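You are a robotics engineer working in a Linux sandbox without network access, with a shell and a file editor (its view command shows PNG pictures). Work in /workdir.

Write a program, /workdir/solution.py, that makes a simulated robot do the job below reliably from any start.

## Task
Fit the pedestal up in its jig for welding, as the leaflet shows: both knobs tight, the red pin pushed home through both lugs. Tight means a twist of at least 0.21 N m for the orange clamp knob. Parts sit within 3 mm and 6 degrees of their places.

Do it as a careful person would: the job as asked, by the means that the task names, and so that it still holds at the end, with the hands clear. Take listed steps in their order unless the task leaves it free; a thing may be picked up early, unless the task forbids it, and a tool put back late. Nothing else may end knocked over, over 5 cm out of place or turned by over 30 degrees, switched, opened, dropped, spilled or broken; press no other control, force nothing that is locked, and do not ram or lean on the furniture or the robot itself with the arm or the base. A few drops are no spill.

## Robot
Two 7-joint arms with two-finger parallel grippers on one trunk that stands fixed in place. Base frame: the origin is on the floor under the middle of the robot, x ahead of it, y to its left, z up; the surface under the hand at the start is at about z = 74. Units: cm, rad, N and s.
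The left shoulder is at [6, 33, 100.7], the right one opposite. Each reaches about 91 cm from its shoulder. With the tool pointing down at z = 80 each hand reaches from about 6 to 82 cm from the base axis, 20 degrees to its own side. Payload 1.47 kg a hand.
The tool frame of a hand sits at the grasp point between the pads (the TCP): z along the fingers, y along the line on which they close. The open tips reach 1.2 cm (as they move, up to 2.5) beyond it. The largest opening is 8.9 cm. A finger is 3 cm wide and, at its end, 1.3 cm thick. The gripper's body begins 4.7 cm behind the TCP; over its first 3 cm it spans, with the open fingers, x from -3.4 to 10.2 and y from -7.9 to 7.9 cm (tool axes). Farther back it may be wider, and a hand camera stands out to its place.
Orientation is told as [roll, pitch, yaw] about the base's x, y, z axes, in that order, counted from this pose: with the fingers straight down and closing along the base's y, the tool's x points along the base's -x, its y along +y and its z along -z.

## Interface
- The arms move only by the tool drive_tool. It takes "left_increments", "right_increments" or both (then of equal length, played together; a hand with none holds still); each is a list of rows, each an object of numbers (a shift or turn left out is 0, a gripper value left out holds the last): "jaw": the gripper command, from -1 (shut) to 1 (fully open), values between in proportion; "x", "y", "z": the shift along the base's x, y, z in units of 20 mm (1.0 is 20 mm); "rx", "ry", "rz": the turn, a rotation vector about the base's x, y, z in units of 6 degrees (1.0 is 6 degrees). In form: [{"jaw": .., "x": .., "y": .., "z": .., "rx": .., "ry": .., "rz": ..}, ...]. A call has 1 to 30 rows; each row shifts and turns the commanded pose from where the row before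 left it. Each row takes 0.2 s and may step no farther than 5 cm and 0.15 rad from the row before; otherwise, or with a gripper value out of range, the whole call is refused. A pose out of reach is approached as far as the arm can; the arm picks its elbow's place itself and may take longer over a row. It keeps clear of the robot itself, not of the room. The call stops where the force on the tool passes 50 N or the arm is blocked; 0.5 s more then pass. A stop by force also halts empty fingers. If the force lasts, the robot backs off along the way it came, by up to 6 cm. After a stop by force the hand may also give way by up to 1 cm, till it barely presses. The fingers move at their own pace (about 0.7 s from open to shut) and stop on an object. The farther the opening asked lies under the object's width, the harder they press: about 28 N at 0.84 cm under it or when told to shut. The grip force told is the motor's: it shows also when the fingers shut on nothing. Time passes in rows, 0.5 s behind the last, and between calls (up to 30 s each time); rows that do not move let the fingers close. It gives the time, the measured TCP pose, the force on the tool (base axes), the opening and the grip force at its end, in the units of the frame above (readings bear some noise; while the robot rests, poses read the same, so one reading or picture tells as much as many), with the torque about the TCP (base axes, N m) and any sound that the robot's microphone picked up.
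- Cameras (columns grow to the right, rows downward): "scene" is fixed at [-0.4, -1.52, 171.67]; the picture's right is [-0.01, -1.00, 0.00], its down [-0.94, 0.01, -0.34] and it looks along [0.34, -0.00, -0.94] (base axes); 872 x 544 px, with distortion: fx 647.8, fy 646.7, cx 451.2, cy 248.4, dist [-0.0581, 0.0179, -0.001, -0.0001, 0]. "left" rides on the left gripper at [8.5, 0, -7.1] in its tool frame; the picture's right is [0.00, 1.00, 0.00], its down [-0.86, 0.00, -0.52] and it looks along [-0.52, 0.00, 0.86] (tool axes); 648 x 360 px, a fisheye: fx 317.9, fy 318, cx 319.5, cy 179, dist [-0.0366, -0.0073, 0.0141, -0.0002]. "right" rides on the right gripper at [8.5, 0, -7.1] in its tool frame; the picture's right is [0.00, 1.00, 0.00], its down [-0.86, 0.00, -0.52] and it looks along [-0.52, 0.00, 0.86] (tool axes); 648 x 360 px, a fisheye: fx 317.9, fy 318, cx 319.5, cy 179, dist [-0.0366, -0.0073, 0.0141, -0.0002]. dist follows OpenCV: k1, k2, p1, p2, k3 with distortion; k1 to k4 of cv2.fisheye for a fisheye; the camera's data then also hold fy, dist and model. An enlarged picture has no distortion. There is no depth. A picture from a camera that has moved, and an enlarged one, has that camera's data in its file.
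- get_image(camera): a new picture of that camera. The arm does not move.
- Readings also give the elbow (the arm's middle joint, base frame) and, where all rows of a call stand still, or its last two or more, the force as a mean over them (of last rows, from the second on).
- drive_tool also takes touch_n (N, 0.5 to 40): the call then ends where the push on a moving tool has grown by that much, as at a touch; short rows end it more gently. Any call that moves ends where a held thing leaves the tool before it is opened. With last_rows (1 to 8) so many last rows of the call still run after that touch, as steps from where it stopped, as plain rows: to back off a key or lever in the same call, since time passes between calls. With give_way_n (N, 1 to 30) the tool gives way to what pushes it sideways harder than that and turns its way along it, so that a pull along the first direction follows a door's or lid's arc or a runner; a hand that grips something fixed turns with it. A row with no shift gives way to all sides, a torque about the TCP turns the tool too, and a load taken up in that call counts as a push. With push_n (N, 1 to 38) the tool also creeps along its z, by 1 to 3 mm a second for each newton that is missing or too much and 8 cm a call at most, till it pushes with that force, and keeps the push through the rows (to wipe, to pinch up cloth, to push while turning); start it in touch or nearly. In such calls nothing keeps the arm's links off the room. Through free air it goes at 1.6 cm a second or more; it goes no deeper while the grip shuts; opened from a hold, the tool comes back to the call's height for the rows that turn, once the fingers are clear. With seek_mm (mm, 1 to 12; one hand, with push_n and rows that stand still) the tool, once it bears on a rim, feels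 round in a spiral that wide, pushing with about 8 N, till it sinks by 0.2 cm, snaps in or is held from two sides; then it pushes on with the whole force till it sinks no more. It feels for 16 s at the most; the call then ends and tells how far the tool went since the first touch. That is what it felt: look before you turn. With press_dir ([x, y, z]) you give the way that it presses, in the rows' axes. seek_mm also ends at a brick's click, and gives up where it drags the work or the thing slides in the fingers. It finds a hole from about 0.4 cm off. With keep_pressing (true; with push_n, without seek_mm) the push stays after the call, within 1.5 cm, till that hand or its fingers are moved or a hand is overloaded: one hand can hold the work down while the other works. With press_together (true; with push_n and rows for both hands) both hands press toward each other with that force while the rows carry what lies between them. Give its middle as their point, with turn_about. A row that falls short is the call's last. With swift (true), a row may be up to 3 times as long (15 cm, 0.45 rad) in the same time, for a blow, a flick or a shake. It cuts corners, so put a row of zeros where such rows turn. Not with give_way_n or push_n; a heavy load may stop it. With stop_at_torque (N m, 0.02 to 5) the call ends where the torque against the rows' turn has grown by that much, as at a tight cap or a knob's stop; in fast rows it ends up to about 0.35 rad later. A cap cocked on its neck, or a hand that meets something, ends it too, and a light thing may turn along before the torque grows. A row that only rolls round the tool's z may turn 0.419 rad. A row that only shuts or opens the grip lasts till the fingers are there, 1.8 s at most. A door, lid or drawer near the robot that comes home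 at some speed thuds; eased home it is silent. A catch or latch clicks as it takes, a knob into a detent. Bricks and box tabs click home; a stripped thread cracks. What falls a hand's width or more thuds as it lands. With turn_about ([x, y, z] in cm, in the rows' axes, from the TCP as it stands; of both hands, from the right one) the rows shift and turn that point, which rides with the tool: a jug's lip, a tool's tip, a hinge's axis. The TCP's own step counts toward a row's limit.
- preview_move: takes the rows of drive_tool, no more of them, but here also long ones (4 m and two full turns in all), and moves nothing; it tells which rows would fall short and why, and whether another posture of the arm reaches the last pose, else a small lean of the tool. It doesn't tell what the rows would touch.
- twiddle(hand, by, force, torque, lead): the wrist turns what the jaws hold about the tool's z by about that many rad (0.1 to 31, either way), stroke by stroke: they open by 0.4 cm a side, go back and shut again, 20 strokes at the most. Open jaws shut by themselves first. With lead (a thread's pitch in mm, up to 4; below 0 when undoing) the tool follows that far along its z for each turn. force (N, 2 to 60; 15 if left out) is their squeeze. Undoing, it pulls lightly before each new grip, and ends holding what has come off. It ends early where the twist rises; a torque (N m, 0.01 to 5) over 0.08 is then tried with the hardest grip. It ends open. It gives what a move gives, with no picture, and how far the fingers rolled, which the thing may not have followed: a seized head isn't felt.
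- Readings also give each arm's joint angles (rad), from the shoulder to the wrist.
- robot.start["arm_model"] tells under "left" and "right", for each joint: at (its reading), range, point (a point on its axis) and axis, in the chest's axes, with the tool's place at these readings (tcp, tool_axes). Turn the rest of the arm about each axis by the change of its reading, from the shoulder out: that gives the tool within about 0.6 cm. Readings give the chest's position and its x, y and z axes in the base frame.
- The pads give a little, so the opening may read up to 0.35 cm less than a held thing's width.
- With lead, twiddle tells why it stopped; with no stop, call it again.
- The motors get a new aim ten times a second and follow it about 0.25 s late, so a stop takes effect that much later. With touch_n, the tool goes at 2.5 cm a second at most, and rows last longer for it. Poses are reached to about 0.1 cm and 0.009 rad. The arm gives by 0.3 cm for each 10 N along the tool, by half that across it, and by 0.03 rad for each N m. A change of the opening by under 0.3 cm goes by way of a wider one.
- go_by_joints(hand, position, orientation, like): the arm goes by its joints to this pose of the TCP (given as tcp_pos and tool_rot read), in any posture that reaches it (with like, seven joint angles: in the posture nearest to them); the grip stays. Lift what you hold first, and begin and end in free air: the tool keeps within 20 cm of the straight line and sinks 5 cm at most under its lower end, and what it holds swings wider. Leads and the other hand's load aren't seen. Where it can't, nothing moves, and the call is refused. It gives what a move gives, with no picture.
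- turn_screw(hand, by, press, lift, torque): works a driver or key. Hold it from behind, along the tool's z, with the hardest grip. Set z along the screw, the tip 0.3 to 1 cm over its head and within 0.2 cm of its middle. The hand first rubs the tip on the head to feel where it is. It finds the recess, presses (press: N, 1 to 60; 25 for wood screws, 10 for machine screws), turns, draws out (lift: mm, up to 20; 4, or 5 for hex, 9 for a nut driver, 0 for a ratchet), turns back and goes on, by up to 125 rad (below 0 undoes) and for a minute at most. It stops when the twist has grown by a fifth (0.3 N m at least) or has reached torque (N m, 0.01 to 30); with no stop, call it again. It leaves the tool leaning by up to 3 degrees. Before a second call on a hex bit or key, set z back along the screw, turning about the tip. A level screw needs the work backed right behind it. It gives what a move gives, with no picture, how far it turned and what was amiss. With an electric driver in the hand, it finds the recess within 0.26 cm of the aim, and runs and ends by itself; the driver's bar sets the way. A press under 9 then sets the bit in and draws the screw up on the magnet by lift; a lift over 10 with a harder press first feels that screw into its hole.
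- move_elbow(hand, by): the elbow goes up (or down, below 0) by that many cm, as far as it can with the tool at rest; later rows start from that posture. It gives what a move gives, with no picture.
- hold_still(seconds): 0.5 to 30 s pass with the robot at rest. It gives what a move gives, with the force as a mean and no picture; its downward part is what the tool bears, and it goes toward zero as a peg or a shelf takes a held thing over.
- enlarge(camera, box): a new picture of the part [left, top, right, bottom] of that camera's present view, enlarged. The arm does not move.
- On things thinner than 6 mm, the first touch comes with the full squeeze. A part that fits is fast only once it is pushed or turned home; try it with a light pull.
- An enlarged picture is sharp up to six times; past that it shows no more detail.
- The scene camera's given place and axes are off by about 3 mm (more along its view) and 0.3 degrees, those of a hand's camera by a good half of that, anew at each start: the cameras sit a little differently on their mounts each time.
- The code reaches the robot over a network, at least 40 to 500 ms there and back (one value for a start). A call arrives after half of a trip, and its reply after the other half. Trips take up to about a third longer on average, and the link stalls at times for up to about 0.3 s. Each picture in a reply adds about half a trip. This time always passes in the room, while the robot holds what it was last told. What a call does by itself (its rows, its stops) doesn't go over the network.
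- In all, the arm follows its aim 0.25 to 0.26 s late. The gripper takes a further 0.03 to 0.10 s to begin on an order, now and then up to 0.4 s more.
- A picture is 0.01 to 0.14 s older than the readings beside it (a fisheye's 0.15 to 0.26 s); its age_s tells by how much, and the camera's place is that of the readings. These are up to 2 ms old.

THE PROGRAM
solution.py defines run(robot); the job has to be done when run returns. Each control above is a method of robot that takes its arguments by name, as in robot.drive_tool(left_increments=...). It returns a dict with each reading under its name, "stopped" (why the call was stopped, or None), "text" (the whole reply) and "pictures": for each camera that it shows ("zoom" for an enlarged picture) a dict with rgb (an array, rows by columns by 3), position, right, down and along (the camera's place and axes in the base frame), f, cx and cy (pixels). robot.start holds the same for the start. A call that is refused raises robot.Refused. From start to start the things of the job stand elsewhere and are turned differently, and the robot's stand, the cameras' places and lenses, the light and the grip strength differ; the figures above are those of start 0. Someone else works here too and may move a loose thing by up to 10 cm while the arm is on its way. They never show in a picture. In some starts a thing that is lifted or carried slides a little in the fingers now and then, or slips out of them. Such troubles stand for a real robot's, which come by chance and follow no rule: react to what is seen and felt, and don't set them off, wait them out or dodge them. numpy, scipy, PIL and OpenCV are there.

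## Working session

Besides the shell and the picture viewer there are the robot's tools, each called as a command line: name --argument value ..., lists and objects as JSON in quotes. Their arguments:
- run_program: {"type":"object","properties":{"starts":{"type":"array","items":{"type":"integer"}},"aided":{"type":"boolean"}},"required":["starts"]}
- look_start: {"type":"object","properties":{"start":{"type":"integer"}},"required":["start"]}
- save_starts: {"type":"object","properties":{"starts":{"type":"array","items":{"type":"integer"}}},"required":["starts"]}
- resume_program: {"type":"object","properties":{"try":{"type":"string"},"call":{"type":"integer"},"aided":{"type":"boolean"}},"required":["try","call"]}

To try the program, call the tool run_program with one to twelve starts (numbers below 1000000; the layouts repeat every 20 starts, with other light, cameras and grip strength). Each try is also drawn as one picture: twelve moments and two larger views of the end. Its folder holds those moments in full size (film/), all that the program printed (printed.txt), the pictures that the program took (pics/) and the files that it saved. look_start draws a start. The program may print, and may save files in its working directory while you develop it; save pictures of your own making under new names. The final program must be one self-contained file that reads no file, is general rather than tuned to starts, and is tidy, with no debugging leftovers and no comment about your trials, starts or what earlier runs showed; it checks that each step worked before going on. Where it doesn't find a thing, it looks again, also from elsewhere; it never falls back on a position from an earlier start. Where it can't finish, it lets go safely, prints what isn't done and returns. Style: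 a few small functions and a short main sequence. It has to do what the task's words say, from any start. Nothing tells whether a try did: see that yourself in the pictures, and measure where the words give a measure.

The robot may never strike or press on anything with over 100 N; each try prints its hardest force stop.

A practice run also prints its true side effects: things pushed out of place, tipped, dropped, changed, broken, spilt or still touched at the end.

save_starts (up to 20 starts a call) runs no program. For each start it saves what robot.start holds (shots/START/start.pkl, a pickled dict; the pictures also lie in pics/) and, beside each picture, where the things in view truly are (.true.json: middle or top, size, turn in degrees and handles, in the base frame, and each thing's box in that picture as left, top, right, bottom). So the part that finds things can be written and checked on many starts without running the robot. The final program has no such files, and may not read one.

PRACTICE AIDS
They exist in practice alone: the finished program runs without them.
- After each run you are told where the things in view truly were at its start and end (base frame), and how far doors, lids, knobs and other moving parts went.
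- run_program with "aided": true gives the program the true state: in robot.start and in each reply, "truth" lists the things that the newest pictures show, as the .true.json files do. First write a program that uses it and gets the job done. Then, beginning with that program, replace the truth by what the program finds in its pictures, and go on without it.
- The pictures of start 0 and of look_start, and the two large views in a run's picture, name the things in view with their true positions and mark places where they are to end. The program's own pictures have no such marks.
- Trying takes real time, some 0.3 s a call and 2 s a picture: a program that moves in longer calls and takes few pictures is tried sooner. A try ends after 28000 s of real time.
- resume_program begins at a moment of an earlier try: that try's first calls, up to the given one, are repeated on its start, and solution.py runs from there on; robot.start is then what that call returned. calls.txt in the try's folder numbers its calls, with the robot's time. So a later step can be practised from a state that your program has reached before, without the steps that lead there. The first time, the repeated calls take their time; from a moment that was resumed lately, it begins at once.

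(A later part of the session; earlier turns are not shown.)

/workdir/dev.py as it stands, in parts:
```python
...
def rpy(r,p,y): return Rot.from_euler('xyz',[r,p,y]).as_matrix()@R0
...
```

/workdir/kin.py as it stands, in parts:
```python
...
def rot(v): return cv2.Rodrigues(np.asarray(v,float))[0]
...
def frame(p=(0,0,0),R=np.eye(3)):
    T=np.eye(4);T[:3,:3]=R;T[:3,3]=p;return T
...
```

```bash
cd /workdir; ls runs; cat runs/005*/printed.txt | cut -c1-220
```

```text
002_start2
003_start2
004_start2
005_start0
005_start13
005_start16
005_start7
left [ 33  20 110] [ 0.94 -0.37 -0.4   1.96 -0.08  1.82 -2.92] [-0.04  0.    0.03  0.    0.01 -0.   -0.01] 3.1 None
right [ 33 -27 110] [-0.29 -0.46  0.4   2.03  0.09  1.83  2.85] [-0.01 -0.    0.01 -0.    0.01 -0.   -0.01] 7.2 None
left [ 30  38 110] [-0.2  -0.78  0.    2.3  -0.    1.62 -2.95] [ 0.06  0.   -0.04 -0.   -0.02 -0.    0.03] 12.6 None
right [41.7 -1.  99.1] [ 0.67  0.25  0.    1.63  0.11  1.54 -2.79] [-0.07  0.    0.09 -0.   -0.02 -0.    0.01] 21.4 None
right [36.9 -4.4 99.6] [ 0.32 -0.2   0.4   2.15  0.08  1.17  2.25] [ 0.   -0.    0.    0.   -0.   -0.01 -0.  ] 29.9 None
right [27.9 -4.4 97.7] [ 0.2  -0.78  0.8   2.59  0.28  0.91  2.33] [-0.01 -0.01  0.01 -0.    0.01  0.   -0.01] 33.5 None
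right [31.8 -2.5 99.1] [ 0.08 -0.57  0.8   2.41  0.22  0.95  0.73] [ 0.01  0.01 -0.01 -0.   -0.01 -0.    0.01] 38.2 None
right [36.9 -0.6 99.6] [ 0.81 -0.09  0.    2.06  0.    1.17 -0.76] [-0.15  0.    0.14 -0.    0.01  0.   -0.01] 42.8 None
right [28.7 -5.1 98. ] [ 0.06 -0.84  0.8   2.58  0.53  0.99 -2.94] [ 0.06  0.05 -0.05  0.   -0.07 -0.03  0.05] 48.1 None
right [48.3 10.5 97.6] [ 0.46  0.33  0.4   1.68 -0.18  0.97 -2.92] [-0.04  0.    0.04 -0.   -0.02  0.    0.01] 52.5 None
right [48.3 -9.5 97.6] [ 0.49 -0.1   0.    2.18  0.05  0.86  2.9 ] [-0.05 -0.    0.04  0.    0.01 -0.   -0.01] 61.9 None
right [ 40.4 -28.4  90.1] [ 0.13 -0.33  0.    2.57  0.    0.9  -1.44] [ 0.01  0.   -0.01 -0.   -0.    0.    0.  ] 69.6 None
right [ 32 -33 112] [-0.   -0.71  0.    2.21  0.    1.65  2.84] [-0.03 -0.    0.02  0.    0.02 -0.   -0.02] 77.3 None
left [41.7 -1.  99.1] [ 0.65  0.2   0.    1.72  0.25  1.41 -2.26] [-0.03  0.    0.04 -0.   -0.01  0.    0.01] 80.9 None
left [36.9 -4.4 99.6] [ 0.88  0.03  0.    1.92 -0.    1.19 -0.69] [-0.08 -0.    0.08  0.    0.   -0.   -0.  ] 85.6 None
left [27.9 -4.4 97.7] [ 1.2  -0.23  0.    2.32 -0.46  0.95 -0.11] [-0.04  0.    0.04 -0.    0.01  0.   -0.01] 89.3 None
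left [31.8 -2.5 99.1] [ 1.06 -0.23  0.    2.27 -0.32  0.98  1.22] [-0.05 -0.    0.05 -0.    0.01 -0.   -0.  ] 93.7 None
left [36.9 -0.6 99.6] [ 0.83 -0.06  0.    2.03 -0.    1.18  2.4 ] [-0.03  0.    0.03 -0.   -0.   -0.    0.  ] 98.0 None
left [28.7 -5.1 98. ] [ 1.17 -0.12  0.    2.17 -0.34  1.09 -1.51] [-0.04  0.    0.04  0.    0.   -0.   -0.  ] 105.2 None
left [24.6 22.3 93.7] [ 0.29 -1.26  0.    3.02  0.25  1.2  -0.95] [ 0.01 -0.01 -0.01  0.   -0.01 -0.    0.01] 109.6 None
left [27.1 17.7 94.4] [ 0.63 -0.74  0.    2.73 -0.    1.15  1.03] [-0.02 -0.    0.01  0.    0.01  0.   -0.01] 114.7 None
left [41.8 31.  94.4] [-0.11 -0.31  0.    2.44  0.33  1.09 -1.92] [ 0.02 -0.   -0.02  0.   -0.01 -0.    0.  ] 120.9 None
left [42.  25.8 95.1] [ 0.2  -0.33  0.    2.42 -0.    1.05  0.13] [-0.02 -0.    0.02  0.    0.01  0.   -0.01] 126.1 None
left [ 30  38 110] [-0.2  -0.78  0.    2.3  -0.    1.62 -2.95] [ 0.06 -0.   -0.04  0.   -0.02 -0.    0.04] 132.5 None
right [52.5 -3.5 89.5] [ 0.56  0.34  0.    1.82 -0.    0.99 -2.58] [-0.07  0.01  0.08 -0.01 -0.03  0.01  0.02] 141.0 None
up t 148.1 [52.59, -3.63, 88.62] [0.0, 0.002, 0.005] F [0.1, 0.3, -1.7] [-0.05, -0.14, -0.01] T [0.03, 0.04, -0.01] w 0.51 27.2 None
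show t 149.8 [36.79, -2.22, 88.51] [0.0, 0.0, -0.005] F [-0.4, 0.0, -0.7] [-0.05, -0.14, -0.01] T [-0.01, -0.03, 0.03] w 0.51 27.0 None
left [22.6 12.2 94.6] [ 0.47 -1.01  0.4   2.86  0.4   1.08  2.91] [-0.03 -0.01  0.03 -0.    0.03  0.01 -0.02] 158.8 None
back t 161.6 [52.77, -3.69, 88.34] [0.0, -0.003, 0.004] F [0.3, 1.2, -0.1] [0.12, 0.18, -0.67] T [0.0, 0.0, 0.01] w 0.51 27.3 None
show t 165.3 [36.75, -2.55, 88.44] [0.0, 0.002, 0.003] F [0.3, 0.5, -0.6] [0.1, -0.04, -0.95] T [-0.01, -0.01, 0.0] w 0.51 27.4 None
[([36.9, -2.6, 84.9], 0), ([52.5, -8.5, 76.9], 0)]
back t 168.1 [52.57, -3.46, 88.46] [-0.002, -0.003, -0.005] F [0.0, -0.4, -0.3] [0.1, -0.04, -0.95] T [-0.02, -0.02, 0.03] w 0.51 27.2 None
show t 171.7 [36.9, -2.45, 88.53] [0.0, 0.002, 0.002] F [-0.1, -0.2, -0.6] [0.04, -0.04, -1.16] T [0.01, -0.02, 0.02] w 0.51 27.1 None
[([37.1, -2.4, 85.0], 0), ([52.5, -8.5, 76.9], 0)]
back t 174.4 [48.14, -3.26, 88.24] [0.0, 0.002, 0.0] F [0.7, -0.5, 0.9] [0.04, -0.04, -1.16] T [0.04, -0.02, -0.02] w 0.01 22.8 stopped in row 8 (right hand): the held thing left the tool; the commanded pose is now the m
show t 177.6 [36.85, -2.41, 88.4] [0.0, 0.002, 0.002] F [0.6, 0.6, -0.7] [-0.29, -0.25, -0.17] T [0.01, 0.01, 0.0] w 0.01 22.9 None
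[([40.0, -2.7, 77.9], 0), ([52.5, -8.5, 76.9], 0)]
left [ 33  20 110] [ 0.94 -0.37 -0.4   1.96 -0.08  1.82 -2.92] [-0.02  0.    0.02  0.    0.   -0.   -0.  ] 3.1 None
right [ 33 -27 110] [-0.29 -0.46  0.4   2.03  0.09  1.83  2.85] [-0.03 -0.    0.02 -0.    0.    0.   -0.01] 6.2 None
left [ 30  38 110] [-0.2  -0.78  0.    2.3  -0.    1.62 -2.95] [ 0.08  0.   -0.04 -0.   -0.03  0.    0.04] 10.2 None
right [ 51.7 -16.   99.1] [-0.29  0.4   0.8   1.55 -0.22  1.61 -2.91] [-0.01  0.    0.01 -0.   -0.01 -0.    0.  ] 18.7 None
right [ 46.9 -19.4  99.6] [ 0.32 -0.15  0.    2.12 -0.    1.17  1.89] [-0.02  0.    0.02 -0.    0.    0.   -0.  ] 26.3 None
right [ 37.9 -19.4  97.7] [ 0.49 -0.71  0.    2.74 -0.27  0.77  2.23] [-0.01  0.    0.01 -0.    0.01  0.   -0.01] 29.3 None
right [ 41.8 -17.5  99.1] [ 0.47 -0.48  0.    2.52 -0.18  0.85  0.57] [ 0.04  0.   -0.04 -0.   -0.03  0.    0.02] 33.4 None
right [ 46.9 -15.6  99.6] [ 0.4  -0.1   0.    2.07 -0.    1.17 -1.17] [ 0.1   0.   -0.09 -0.   -0.01  0.    0.01] 37.6 None
right [ 38.7 -20.1  98. ] [-0.05 -0.71  0.4   2.66  0.34  0.87  2.96] [-0.02 -0.    0.02 -0.    0.02  0.   -0.02] 44.5 None
right [58.3 -4.5 97.6] [0.49 0.27 0.   1.73 0.05 0.95 2.9 ] [-0.04  0.    0.04  0.   -0.01  0.    0.01] 48.6 None
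right [ 58.3 -24.5  97.6] [0.12 0.07 0.   1.98 0.14 0.93 2.49] [ 0.09  0.   -0.09 -0.    0.01  0.   -0.01] 51.5 None
right [ 50.4 -43.4  90.1] [-0.23  0.03  0.    2.2  -0.    0.91 -1.8 ] [ 0.15 -0.   -0.15  0.    0.   -0.   -0.  ] 59.3 None
right [ 32 -33 112] [ 0.   -0.71  0.    2.21 -0.    1.65  2.84] [-0.03 -0.    0.02  0.    0.01  0.   -0.02] 66.8 None
no ik left [ 51.73621012 -16.0039849   99.09079025]
left [ 46.9 -19.4  99.6] [ 0.91  0.78  0.    0.84 -0.    1.53 -0.66] [-0.01 -0.    0.03  0.   -0.02 -0.    0.01] 71.6 None
refused left [ 37.87587051 -19.36937691  97.74407338] (0, array([ 1.14049873,  0.35065098,  0.        ,  1.63209537, -0.42649763,
        1.02628278, -0.23182131])) it found no way there; nothing moved
left [ 41.8 -17.5  99.1] [ 1.04  0.38  0.    1.54 -0.29  1.09  1.16] [ 0.01  0.   -0.01  0.    0.01 -0.01 -0.  ] 76.0 None
left [ 46.9 -15.6  99.6] [ 0.87  0.6   0.    1.12 -0.    1.42  2.44] [ 0.01  0.   -0.02 -0.01  0.01  0.01 -0.  ] 79.7 None
refused left [ 38.65154964 -20.0515447   97.98591295] (0, array([ 1.12318323,  0.48480277,  0.        ,  1.38617157, -0.31414099,
        1.24040172, -1.62090101])) it found no way there; nothing moved
left [45.5 19.5 93.9] [ 0.19 -0.06  0.    2.19  0.31  1.14 -2.1 ] [ 0.02 -0.   -0.02  0.   -0.   -0.    0.  ] 87.1 None
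left [43.2 14.9 94.6] [ 0.45 -0.16  0.    2.28 -0.    1.02 -0.12] [-0. -0.  0.  0. -0. -0.  0.] 91.6 None
left [56.1  3.7 93.9] [ 0.45  0.28  0.    1.83  0.32  0.9  -1.19] [-0.03  0.    0.04 -0.   -0.01  0.    0.01] 95.0 None
left [57.3 -1.3 94.6] [ 0.59  0.53  0.    1.39 -0.    1.23  0.71] [ 0.03  0.   -0.04 -0.01  0.02  0.01 -0.01] 99.4 None
left [ 30  38 110] [-0.2  -0.78  0.    2.3  -0.    1.62 -2.95] [ 0.07 -0.   -0.05 -0.   -0.03 -0.    0.04] 105.8 None
right [ 62.5 -18.5  89.5] [ 0.25  0.44  0.    1.66 -0.    1.04 -2.89] [-0.02  0.    0.02  0.   -0.01  0.    0.01] 114.3 None
up t 120.8 [62.37, -18.55, 88.5] [-0.005, -0.002, 0.002] F [-0.4, 0.6, -2.4] [0.12, 0.08, 0.07] T [-0.01, -0.02, -0.02] w 0.51 23.9 None
show t 122.4 [47.1, -17.49, 88.48] [0.001, 0.002, 0.002] F [0.8, 0.3, -1.6] [0.12, 0.08, 0.07] T [0.03, 0.01, -0.01] w 0.51 24.1 None
left [32.6 -2.8 94.6] [ 0.94 -0.19  0.    2.37 -0.04  0.76 -2.97] [-0.05  0.    0.05 -0.    0.02  0.   -0.01] 125.9 None
back t 128.2 [62.39, -18.63, 88.37] [0.004, -0.005, 0.002] F [-0.1, -0.5, -0.6] [-0.06, 0.0, -1.2] T [-0.01, 0.01, -0.04] w 0.51 24.5 None
show t 131.5 [46.87, -17.23, 88.45] [-0.009, 0.005, -0.005] F [0.1, -0.6, -2.7] [0.21, 0.06, -0.99] T [0.01, -0.03, -0.01] w 0.51 23.4 None
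[([46.9, -17.3, 84.9], 0), ([62.5, -23.5, 76.9], 0)]
back t 133.8 [62.37, -18.59, 88.58] [0.004, -0.004, 0.005] F [1.2, 0.2, -0.8] [0.21, 0.06, -0.99] T [0.0, 0.02, -0.02] w 0.51 23.6 None
show t 137.1 [47.1, -17.44, 88.41] [0.002, 0.002, -0.004] F [-0.5, 0.2, -1.3] [-0.33, -0.31, -1.06] T [-0.01, -0.01, -0.01] w 0.51 24.2 None
[([47.2, -17.4, 84.8], 0), ([62.5, -23.5, 76.9], 0)]
back t 139.5 [62.34, -18.51, 88.53] [-0.005, -0.005, 0.005] F [-0.9, 1.3, -1.1] [-0.33, -0.31, -1.06] T [0.0, -0.01, 0.02] w 0.51 24.0 None
show t 142.8 [46.9, -17.58, 88.39] [0.005, 0.011, -0.002] F [0.4, -0.1, -1.5] [0.04, -0.08, -1.02] T [-0.04, 0.01, 0.01] w 0.51 24.0 None
[([47.0, -17.6, 84.8], 1), ([62.5, -23.5, 76.9], 0)]
left [ 33  20 110] [ 0.93 -0.37 -0.4   1.96 -0.08  1.82 -2.92] [-0.02  0.    0.01 -0.    0.    0.   -0.  ] 3.0 None
right [ 33 -27 110] [-0.29 -0.46  0.4   2.03  0.09  1.83  2.85] [-0.01 -0.    0.01  0.    0.   -0.   -0.01] 6.2 None
left [ 30  38 110] [-0.2  -0.78  0.    2.3  -0.    1.62 -2.95] [ 0.07 -0.   -0.04  0.   -0.03  0.    0.04] 9.9 None
right [ 46.7 -16.   99.1] [-0.35  0.19  0.8   1.77 -0.09  1.53 -2.96] [ 0.02 -0.   -0.03  0.    0.01 -0.   -0.  ] 18.5 None
right [ 41.9 -19.4  99.6] [ 0.36 -0.31  0.    2.27  0.    1.18  1.93] [-0.03  0.    0.03 -0.    0.01  0.   -0.  ] 26.1 None
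right [ 32.9 -19.4  97.7] [ 0.61 -0.92  0.    2.84 -0.29  0.91  2.32] [-0.05  0.    0.04  0.    0.05 -0.01 -0.04] 29.0 None
right [ 36.8 -17.5  99.1] [ 0.55 -0.66  0.    2.63 -0.2   0.92  0.65] [ 0.01  0.   -0.01 -0.   -0.01  0.    0.01] 33.0 None
right [ 41.9 -15.6  99.6] [ 0.45 -0.25  0.    2.22  0.    1.17 -1.12] [ 0.03 -0.   -0.03  0.   -0.01 -0.    0.01] 37.1 None
right [ 33.7 -20.1  98. ] [ 0.47 -0.86  0.    2.78 -0.06  0.93 -2.94] [ 0.04  0.   -0.04 -0.   -0.04 -0.    0.03] 41.4 None
right [53.3 -4.5 97.6] [0.53 0.13 0.   1.92 0.04 0.9  2.95] [-0.11 -0.    0.11  0.   -0.02 -0.    0.01] 50.1 None
right [ 53.3 -24.5  97.6] [ 0.14 -0.09  0.    2.17  0.14  0.9   2.5 ] [ 0.07  0.   -0.07 -0.   -0.01  0.    0.01] 53.5 None
right [ 45.4 -43.4  90.1] [-0.26 -0.12  0.    2.38  0.    0.89 -1.83] [ 0.06  0.   -0.06 -0.   -0.01  0.    0.01] 61.2 None
right [ 32 -33 112] [-0.   -0.71  0.    2.21  0.    1.65  2.84] [-0.03 -0.    0.02  0.    0.01 -0.01 -0.02] 68.7 None
left [ 46.7 -16.   99.1] [ 0.77  0.81  0.    0.79  0.26  1.68 -2.06] [-0.04 -0.    0.09  0.01 -0.06 -0.01  0.02] 73.2 None
left [ 41.9 -19.4  99.6] [ 0.97  0.6   0.    1.13 -0.    1.41 -0.6 ] [ 0.01 -0.   -0.02  0.    0.01  0.   -0.01] 77.8 None
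left [ 32.9 -19.4  97.7] [ 1.22  0.29  0.    1.71 -0.44  1.04 -0.14] [ 0.01  0.   -0.01 -0.01  0.    0.01  0.  ] 80.8 None
left [ 36.8 -17.5  99.1] [ 1.12  0.29  0.    1.65 -0.31  1.08  1.24] [ 0.02  0.   -0.03 -0.    0.01 -0.   -0.01] 84.5 None
left [ 41.9 -15.6  99.6] [ 0.94  0.46  0.    1.34 -0.    1.34  2.51] [ 0.01  0.   -0.01 -0.    0.    0.   -0.  ] 88.1 None
refused left [ 33.65154964 -20.0515447   97.98591295] (0, array([ 1.19909466,  0.40939117,  0.        ,  1.49413915, -0.3178709 ,
        1.23205951, -1.53743864])) it found no way there; nothing moved
left [ 31.1 -16.   94.3] [ 1.17  0.16  0.    1.97 -0.32  0.84  1.11] [-0.08  0.    0.09  0.   -0.02  0.    0.02] 92.0 None
left [ 36.2 -16.7  95. ] [ 1.02  0.39  0.    1.58 -0.    1.17  2.33] [-0.01  0.    0.   -0.    0.    0.   -0.  ] 95.5 None
left [25.6 15.8 93.2] [ 0.9  -0.95  0.    2.93 -0.28  0.99  1.03] [-0.03 -0.    0.03  0.    0.03 -0.01 -0.02] 99.2 None
left [30.8 16.4 93.9] [ 0.59 -0.57  0.    2.64 -0.    1.07  2.16] [-0.03 -0.01  0.03  0.    0.02  0.   -0.02] 102.6 None
left [ 30  38 110] [-0.2  -0.78  0.    2.3  -0.    1.62 -2.95] [ 0.07 -0.01 -0.04  0.   -0.03 -0.    0.04] 110.5 None
right [ 57.5 -18.5  89.5] [ 0.27  0.29  0.    1.89  0.    0.96 -2.87] [-0.04  0.    0.04 -0.01 -0.01  0.    0.01] 119.0 None
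up t 125.3 [57.52, -18.81, 88.65] [0.003, 0.0, 0.0] F [-0.4, 1.5, -1.2] [0.0, 0.17, 0.02] T [0.02, 0.03, 0.0] w 0.5 20.6 None
show t 126.9 [41.81, -17.2, 88.33] [-0.004, -0.005, 0.0] F [-0.6, -0.1, -1.6] [0.0, 0.17, 0.02] T [-0.02, -0.01, 0.01] w 0.5 20.8 None
left [27.6 -2.8 94.6] [ 1.05 -0.28  0.    2.45 -0.07  0.78 -2.85] [-0.04  0.    0.04 -0.    0.02  0.   -0.01] 130.3 None
back t 132.6 [57.49, -18.86, 88.41] [-0.004, -0.004, 0.0] F [-0.2, -0.6, -0.7] [0.07, 0.12, -1.1] T [-0.03, 0.04, 0.01] w 0.5 21.4 None
show t 135.8 [41.91, -17.6, 88.18] [-0.002, 0.007, 0.0] F [0.2, 1.0, -0.4] [-0.3, -0.16, -1.03] T [-0.03, 0.02, 0.0] w 0.5 20.9 None
[([41.8, -17.6, 84.6], 0), ([57.5, -23.5, 76.9], 0)]
back t 138.1 [57.57, -18.21, 88.56] [0.004, 0.003, 0.002] F [-0.9, -0.2, -0.9] [-0.3, -0.16, -1.03] T [-0.01, 0.01, -0.01] w 0.5 21.0 None
show t 141.3 [41.6, -17.43, 88.59] [-0.003, -0.002, 0.002] F [0.1, -0.2, -1.2] [-0.08, -0.01, -0.86] T [0.05, -0.03, 0.0] w 0.5 21.1 None
[([41.5, -17.4, 85.0], 0), ([57.5, -23.5, 76.9], 0)]
back t 143.6 [57.86, -18.48, 88.51] [0.0, -0.005, 0.002] F [0.4, 0.0, -0.7] [-0.08, -0.01, -0.86] T [-0.01, 0.01, 0.02] w 0.5 21.0 None
show t 146.8 [41.76, -17.68, 88.36] [0.004, 0.004, 0.002] F [0.3, 0.1, -0.5] [-0.06, 0.16, -0.78] T [0.01, 0.03, 0.02] w 0.5 20.9 None
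[([41.6, -17.7, 84.8], 0), ([57.5, -23.5, 76.9], 0)]
left [ 33  20 110] [ 0.93 -0.37 -0.4   1.96 -0.08  1.82 -2.92] [-0.01  0.    0.01  0.    0.   -0.   -0.  ] 3.0 None
right [ 33 -27 110] [-0.29 -0.46  0.4   2.03  0.09  1.83  2.85] [-0.03 -0.    0.02 -0.    0.01  0.   -0.01] 6.5 None
left [ 30  38 110] [-0.21 -0.78  0.    2.3  -0.    1.62 -2.95] [ 0.08 -0.   -0.04  0.   -0.03  0.    0.04] 12.1 None
right [ 51.7 -11.   99.1] [ 0.12  0.4   0.4   1.45 -0.09  1.62 -2.92] [-0.02  0.01  0.03 -0.   -0.01  0.    0.01] 21.1 None
right [ 46.9 -14.4  99.6] [ 0.43 -0.08  0.    2.05 -0.    1.17  2.  ] [-0.13  0.    0.13 -0.    0.01  0.   -0.01] 29.7 None
right [ 37.9 -14.4  97.7] [ 0.64 -0.59  0.    2.66 -0.34  0.78  2.41] [-0.06 -0.    0.06  0.    0.05 -0.01 -0.03] 33.3 None
right [ 41.8 -12.5  99.1] [ 0.59 -0.39  0.    2.43 -0.22  0.85  0.72] [-0.01  0.    0.01  0.    0.    0.   -0.  ] 38.2 None
right [ 46.9 -10.6  99.6] [ 0.5  -0.03  0.    1.99 -0.    1.18 -1.07] [ 0.1 -0.  -0.1  0.  -0.   0.   0. ] 43.2 None
right [ 38.7 -15.1  98. ] [ 0.53 -0.56  0.    2.61 -0.1   0.8  -2.85] [ 0.02  0.   -0.02 -0.01 -0.02  0.    0.01] 48.2 None
right [58.3  0.5 97.6] [0.56 0.36 0.   1.61 0.03 0.98 2.99] [ 0.02 -0.   -0.02  0.    0.01 -0.   -0.  ] 57.7 None
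right [ 58.3 -19.5  97.6] [0.22 0.1  0.   1.95 0.12 0.92 2.6 ] [ 0.13  0.   -0.13 -0.    0.02 -0.   -0.01] 61.9 None
right [ 50.4 -38.4  90.1] [-0.12  0.01  0.    2.23 -0.    0.9  -1.69] [ 0.16  0.   -0.16  0.    0.01 -0.   -0.  ] 70.4 None
right [ 32 -33 112] [ 0.   -0.71  0.    2.21 -0.    1.65  2.84] [-0.03  0.    0.02  0.    0.01  0.   -0.02] 78.7 None
left [ 51.7 -11.   99.1] [ 0.67  0.86  0.    0.71  0.25  1.75 -2.15] [-0.03 -0.    0.09  0.01 -0.06 -0.01  0.02] 83.3 None
left [ 46.9 -14.4  99.6] [ 0.86  0.56  0.    1.2   0.    1.39 -0.71] [ 0.01 -0.   -0.01  0.    0.01 -0.   -0.  ] 87.9 None
left [ 37.9 -14.4  97.7] [ 1.1   0.2   0.    1.84 -0.44  0.96 -0.25] [-0.02 -0.    0.02  0.   -0.   -0.    0.  ] 91.8 None
left [ 41.8 -12.5  99.1] [ 0.99  0.23  0.    1.75 -0.29  1.02  1.13] [ 0.02 -0.   -0.02  0.    0.   -0.   -0.  ] 96.3 None
left [ 46.9 -10.6  99.6] [0.82 0.43 0.   1.38 0.   1.32 2.39] [ 0.04  0.   -0.05 -0.    0.02  0.   -0.01] 100.7 None
left [ 38.7 -15.1  98. ] [ 1.08  0.32  0.    1.63 -0.32  1.15 -1.64] [-0.01 -0.    0.01  0.   -0.    0.    0.  ] 108.0 None
left [53.7 -4.8 94. ] [ 0.59  0.37  0.    1.7   0.31  0.93 -1.15] [-0.01 -0.    0.01  0.   -0.   -0.01  0.  ] 111.9 None
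left [ 54.3 -10.   94.7] [0.73 0.65 0.   1.18 0.   1.31 0.73] [ 0.01 -0.   -0.02  0.    0.02 -0.   -0.01] 117.0 None
left [54.4 13.8 94.4] [ 0.27  0.31  0.    1.7   0.26  1.31 -2.25] [ 0.01  0.   -0.01 -0.    0.   -0.    0.  ] 123.3 None
left [50.9 10.  95.1] [ 0.47  0.13  0.    1.93  0.    1.08 -0.38] [ 0.08 -0.   -0.08  0.    0.01 -0.   -0.01] 128.3 None
left [ 30  38 110] [-0.21 -0.78  0.    2.3  -0.    1.62 -2.95] [ 0.06 -0.01 -0.04  0.   -0.02 -0.    0.03] 134.2 None
right [ 62.5 -13.5  89.5] [ 0.33  0.49  0.    1.59 -0.    1.06 -2.81] [-0.01  0.    0.01 -0.   -0.    0.    0.01] 143.0 None
up t 150.7 [62.49, -13.67, 88.28] [-0.002, -0.002, -0.005] F [0.2, -0.1, -1.4] [-0.14, 0.83, 0.15] T [0.0, 0.0, 0.0] w 0.45 22.4 None
show t 152.3 [46.93, -12.45, 88.45] [-0.002, 0.0, 0.005] F [-0.1, 0.7, -1.4] [-0.14, 0.83, 0.15] T [0.0, 0.01, -0.02] w 0.45 21.3 None
left [32.6  2.2 94.6] [ 1.28 -0.35 -0.4   2.49 -0.21  0.79 -2.92] [-0.02  0.    0.02 -0.    0.02  0.   -0.01] 156.4 None
back t 159.4 [62.44, -13.56, 88.59] [0.002, 0.003, 0.003] F [0.1, 0.6, -0.5] [0.31, -0.07, -0.63] T [0.0, 0.03, 0.02] w 0.45 21.9 None
show t 163.0 [46.86, -12.48, 88.41] [-0.006, -0.005, -0.005] F [-0.3, 0.0, -2.1] [-0.05, 0.27, -0.92] T [0.02, 0.03, 0.02] w 0.45 22.0 None
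[([46.8, -12.5, 85.0], 0), ([62.5, -18.5, 76.9], 0)]
back t 165.9 [62.49, -13.48, 88.35] [0.002, 0.002, 0.003] F [-0.2, 0.5, -0.2] [-0.05, 0.27, -0.92] T [-0.02, 0.04, -0.02] w 0.45 22.3 None
show t 169.7 [46.98, -12.55, 88.52] [0.002, 0.002, 0.003] F [0.0, 0.2, -0.9] [0.07, 0.0, -1.08] T [0.02, 0.0, -0.01] w 0.45 22.1 None
[([46.9, -12.5, 85.1], 0), ([62.5, -18.5, 76.9], 0)]
back t 172.6 [62.48, -13.66, 88.43] [-0.002, -0.005, -0.002] F [0.1, 1.1, -1.7] [0.07, 0.0, -1.08] T [-0.02, 0.06, 0.02] w 0.45 22.5 None
show t 176.3 [46.86, -12.28, 88.39] [0.003, 0.009, -0.003] F [-0.9, -0.5, -1.3] [0.32, -0.24, -0.97] T [0.02, -0.02, -0.02] w 0.45 21.9 None
[([46.8, -12.3, 84.9], 1), ([62.5, -18.5, 76.9], 0)]
```

```bash
cd /workdir; cat > sheet.py <<'E'
import pickle,sys,numpy as np
from PIL import Image
def sheet(ims,cols,w,out='/workdir/my/m.png'):
    m=Image.new('RGB',(w*cols,w*((len(ims)+cols-1)//cols)))
    for k,a in enumerate(ims):
        i=Image.fromarray(a); i=i.resize((w,int(w*i.height/i.width)),Image.LANCZOS); m.paste(i,((k%cols)*w,(k//cols)*w))
    m.save(out)
E
python3 - <<'E'
from sheet import *
from dev import rpy
L=pickle.load(open('runs/005_start7/log.pkl','rb'))
print([l['tag'] for l in L])
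sheet([L[i]['pic']['rgb'] for i in (1,3,4,6,7,9,10,11,12,19,22,23)],4,480)
for l in L[:16]:
    R=rpy(*l['rot']); print(l['hand'],np.round((l['pic']['position']-l['pos'])@R,3),np.round(l['pic']['along']@R,4),np.round(l['pic']['right']@R,4))
E
```

```text
['survey', 'surveyz', 'survey', 'surveyz', 'jig', 'jig', 'jig', 'jig', 'jig', 'jig', 'rack', 'rack', 'pin', 'jig', 'jig', 'jig', 'jig', 'jig', 'jig', 'foot', 'foot', 'top', 'top', 'held', 'held', 'held', 'held']
left [ 8.465  0.018 -7.058] [-0.5171  0.0013  0.8559] [ 2.3e-03  1.0e+00 -1.0e-04]
left [ 8.465  0.018 -7.058] [-0.5171  0.0013  0.8559] [ 2.3e-03  1.0e+00 -1.0e-04]
right [ 8.501  0.037 -7.105] [-5.186e-01  7.000e-04  8.549e-01] [ 8.000e-04  9.999e-01 -3.000e-04]
right [ 8.501  0.037 -7.105] [-5.187e-01  7.000e-04  8.550e-01] [ 8.000e-04  9.999e-01 -3.000e-04]
right [ 8.533  0.062 -7.104] [-5.195e-01 -6.000e-04  8.546e-01] [8.0e-04 1.0e+00 1.1e-03]
right [ 8.5    0.009 -7.08 ] [-0.5182 -0.0009  0.8553] [0.0017 1.     0.0021]
right [ 8.494  0.009 -7.086] [-0.519  -0.0011  0.8548] [0.0012 1.     0.0019]
right [ 8.467 -0.048 -7.097] [-0.5145 -0.0009  0.8575] [-0.     1.     0.001]
right [ 8.56 -0.01 -7.09] [-0.5168  0.0024  0.8561] [ 0.0013  1.     -0.0021]
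right [ 8.512  0.03  -7.091] [-0.5184  0.0019  0.8551] [ 0.0011  1.     -0.0015]
right [ 8.508  0.023 -7.112] [-0.5199  0.0013  0.8544] [ 1.5e-03  1.0e+00 -7.0e-04]
right [ 8.509  0.045 -7.081] [-0.5199  0.0013  0.8543] [ 1.3e-03  1.0e+00 -7.0e-04]
right [ 8.531 -0.016 -7.104] [-0.5153  0.002   0.857 ] [ 0.0015  1.     -0.0014]
left [ 8.489e+00  7.000e-03 -7.025e+00] [-5.186e-01  4.000e-04  8.551e-01] [1.3e-03 1.0e+00 4.0e-04]
left [ 8.45e+00 -1.00e-03 -7.06e+00] [-0.5177 -0.0018  0.8556] [2.0e-04 1.0e+00 2.3e-03]
left [ 8.468e+00  1.000e-03 -7.036e+00] [-0.5185 -0.0015  0.8551] [0.0016 1.0001 0.0026]
```

View /workdir/my/m.png

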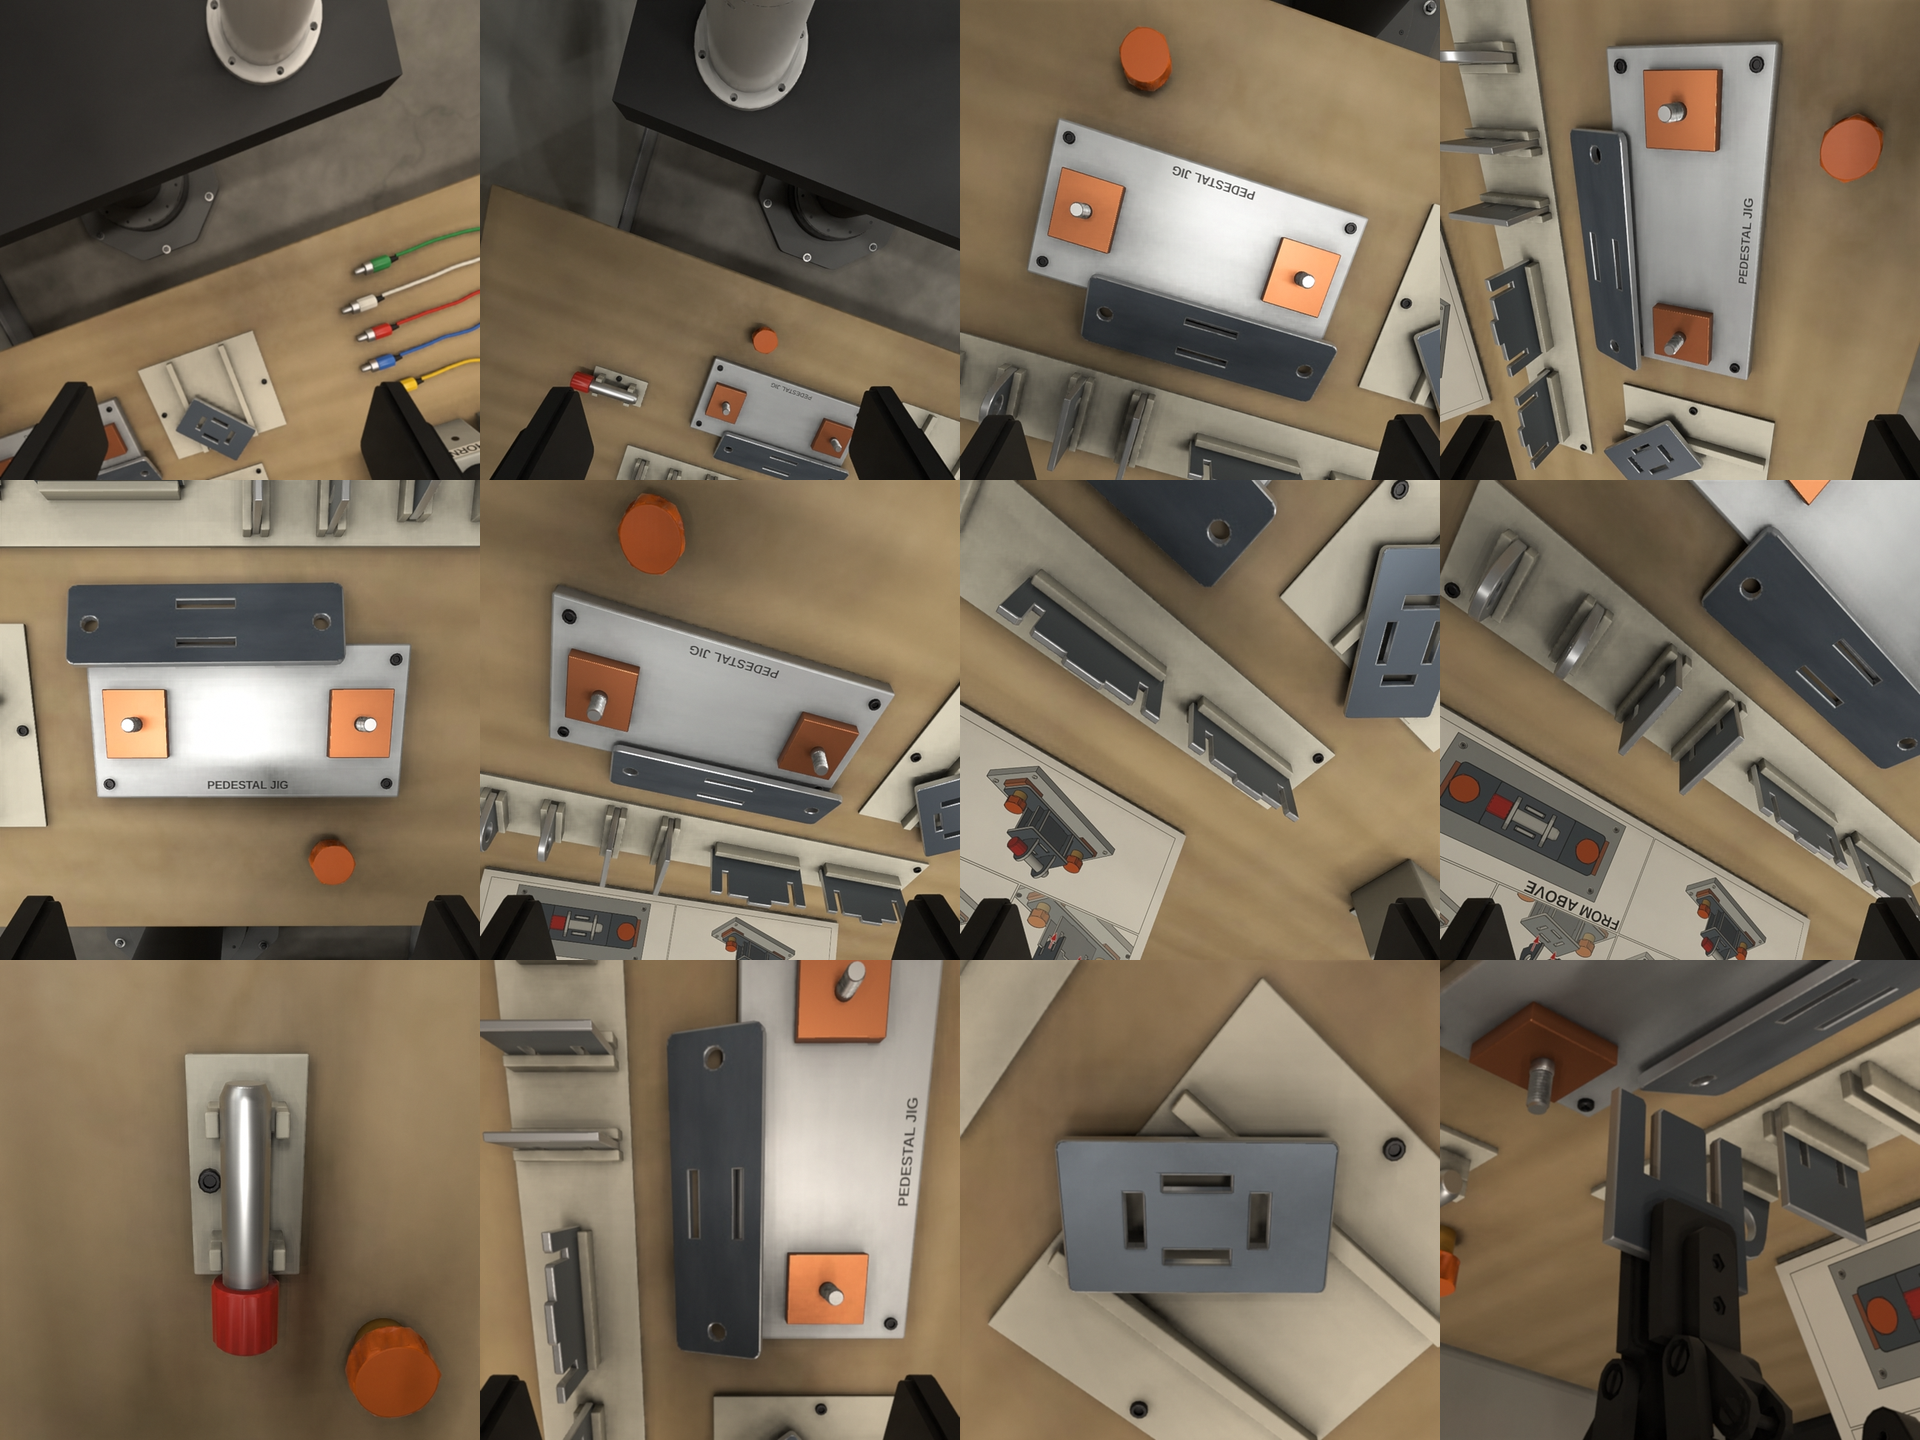

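```bash
cd /workdir; cat > rect.py <<'E'
import numpy as np,cv2,pickle
from kin import *
def rect(P,T,ex,ey,s,grid=1):
    u,v=np.meshgrid(np.arange(-ex,ex,1/s),np.arange(ey,-ey,-1/s))
    X=np.stack([u,v,0*u],-1)@T[:3,:3].T+T[:3,3]
    q=(X-P['position'])@np.array([P['right'],P['down'],P['along']]).T
    im=cv2.remap(P['rgb'],(q[...,0]/q[...,2]*P['f']+P['cx']).astype('f'),(q[...,1]/q[...,2]*P['f']+P['cy']).astype('f'),cv2.INTER_CUBIC)
    for a in range(-int(ex),int(ex)+1,grid):
        for b in range(-int(ey),int(ey)+1,grid):
            cv2.circle(im,(int((a+ex)*s),int((ey-b)*s)),2 if a%5==0 and b%5==0 else 1,(0,255,0) if a%5==0 and b%5==0 else (255,0,255),-1)
    return im
E
python3 - <<'E'
from rect import *
from PIL import Image
L=pickle.load(open('runs/005_start7/log.pkl','rb'))
a=rect(L[22]['pic'],frame([50.5,10.4,76],rot([0,0,np.radians(41)])),6,3.5,70)
b=rect(L[7]['pic'],frame([47.5,-13,76.4],rot([0,0,np.pi/2])),12,6,35)
c=rect(L[10]['pic'],frame([62.5,-4,77.5],np.array([[0,1,0],[0,0,1],[1,0,0]]).T),6,3.5,70)
d=rect(L[12]['pic'],frame([50.4,-37,76.4],rot([0,0,np.pi/2])),6,3,70)
e=rect(L[11]['pic'],frame([62.5,-18,74.4],rot([0,0,np.pi/2])),16,5,26.25);f=rect(L[10]['pic'],frame([62.5,2,74.4],rot([0,0,np.pi/2])),16,5,26.25)
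print([x.shape for x in (a,b,c,d,e,f)])
Image.fromarray(np.hstack([np.vstack([a[:,:840],b[:,:840],e[:,:840]]),np.vstack([c[:,:840],d[:,:840],f[:,:840]])])).save('my/m.png')
E
```

```text
[(490, 840, 3), (420, 840, 3), (490, 840, 3), (420, 840, 3), (263, 840, 3), (263, 840, 3)]
```

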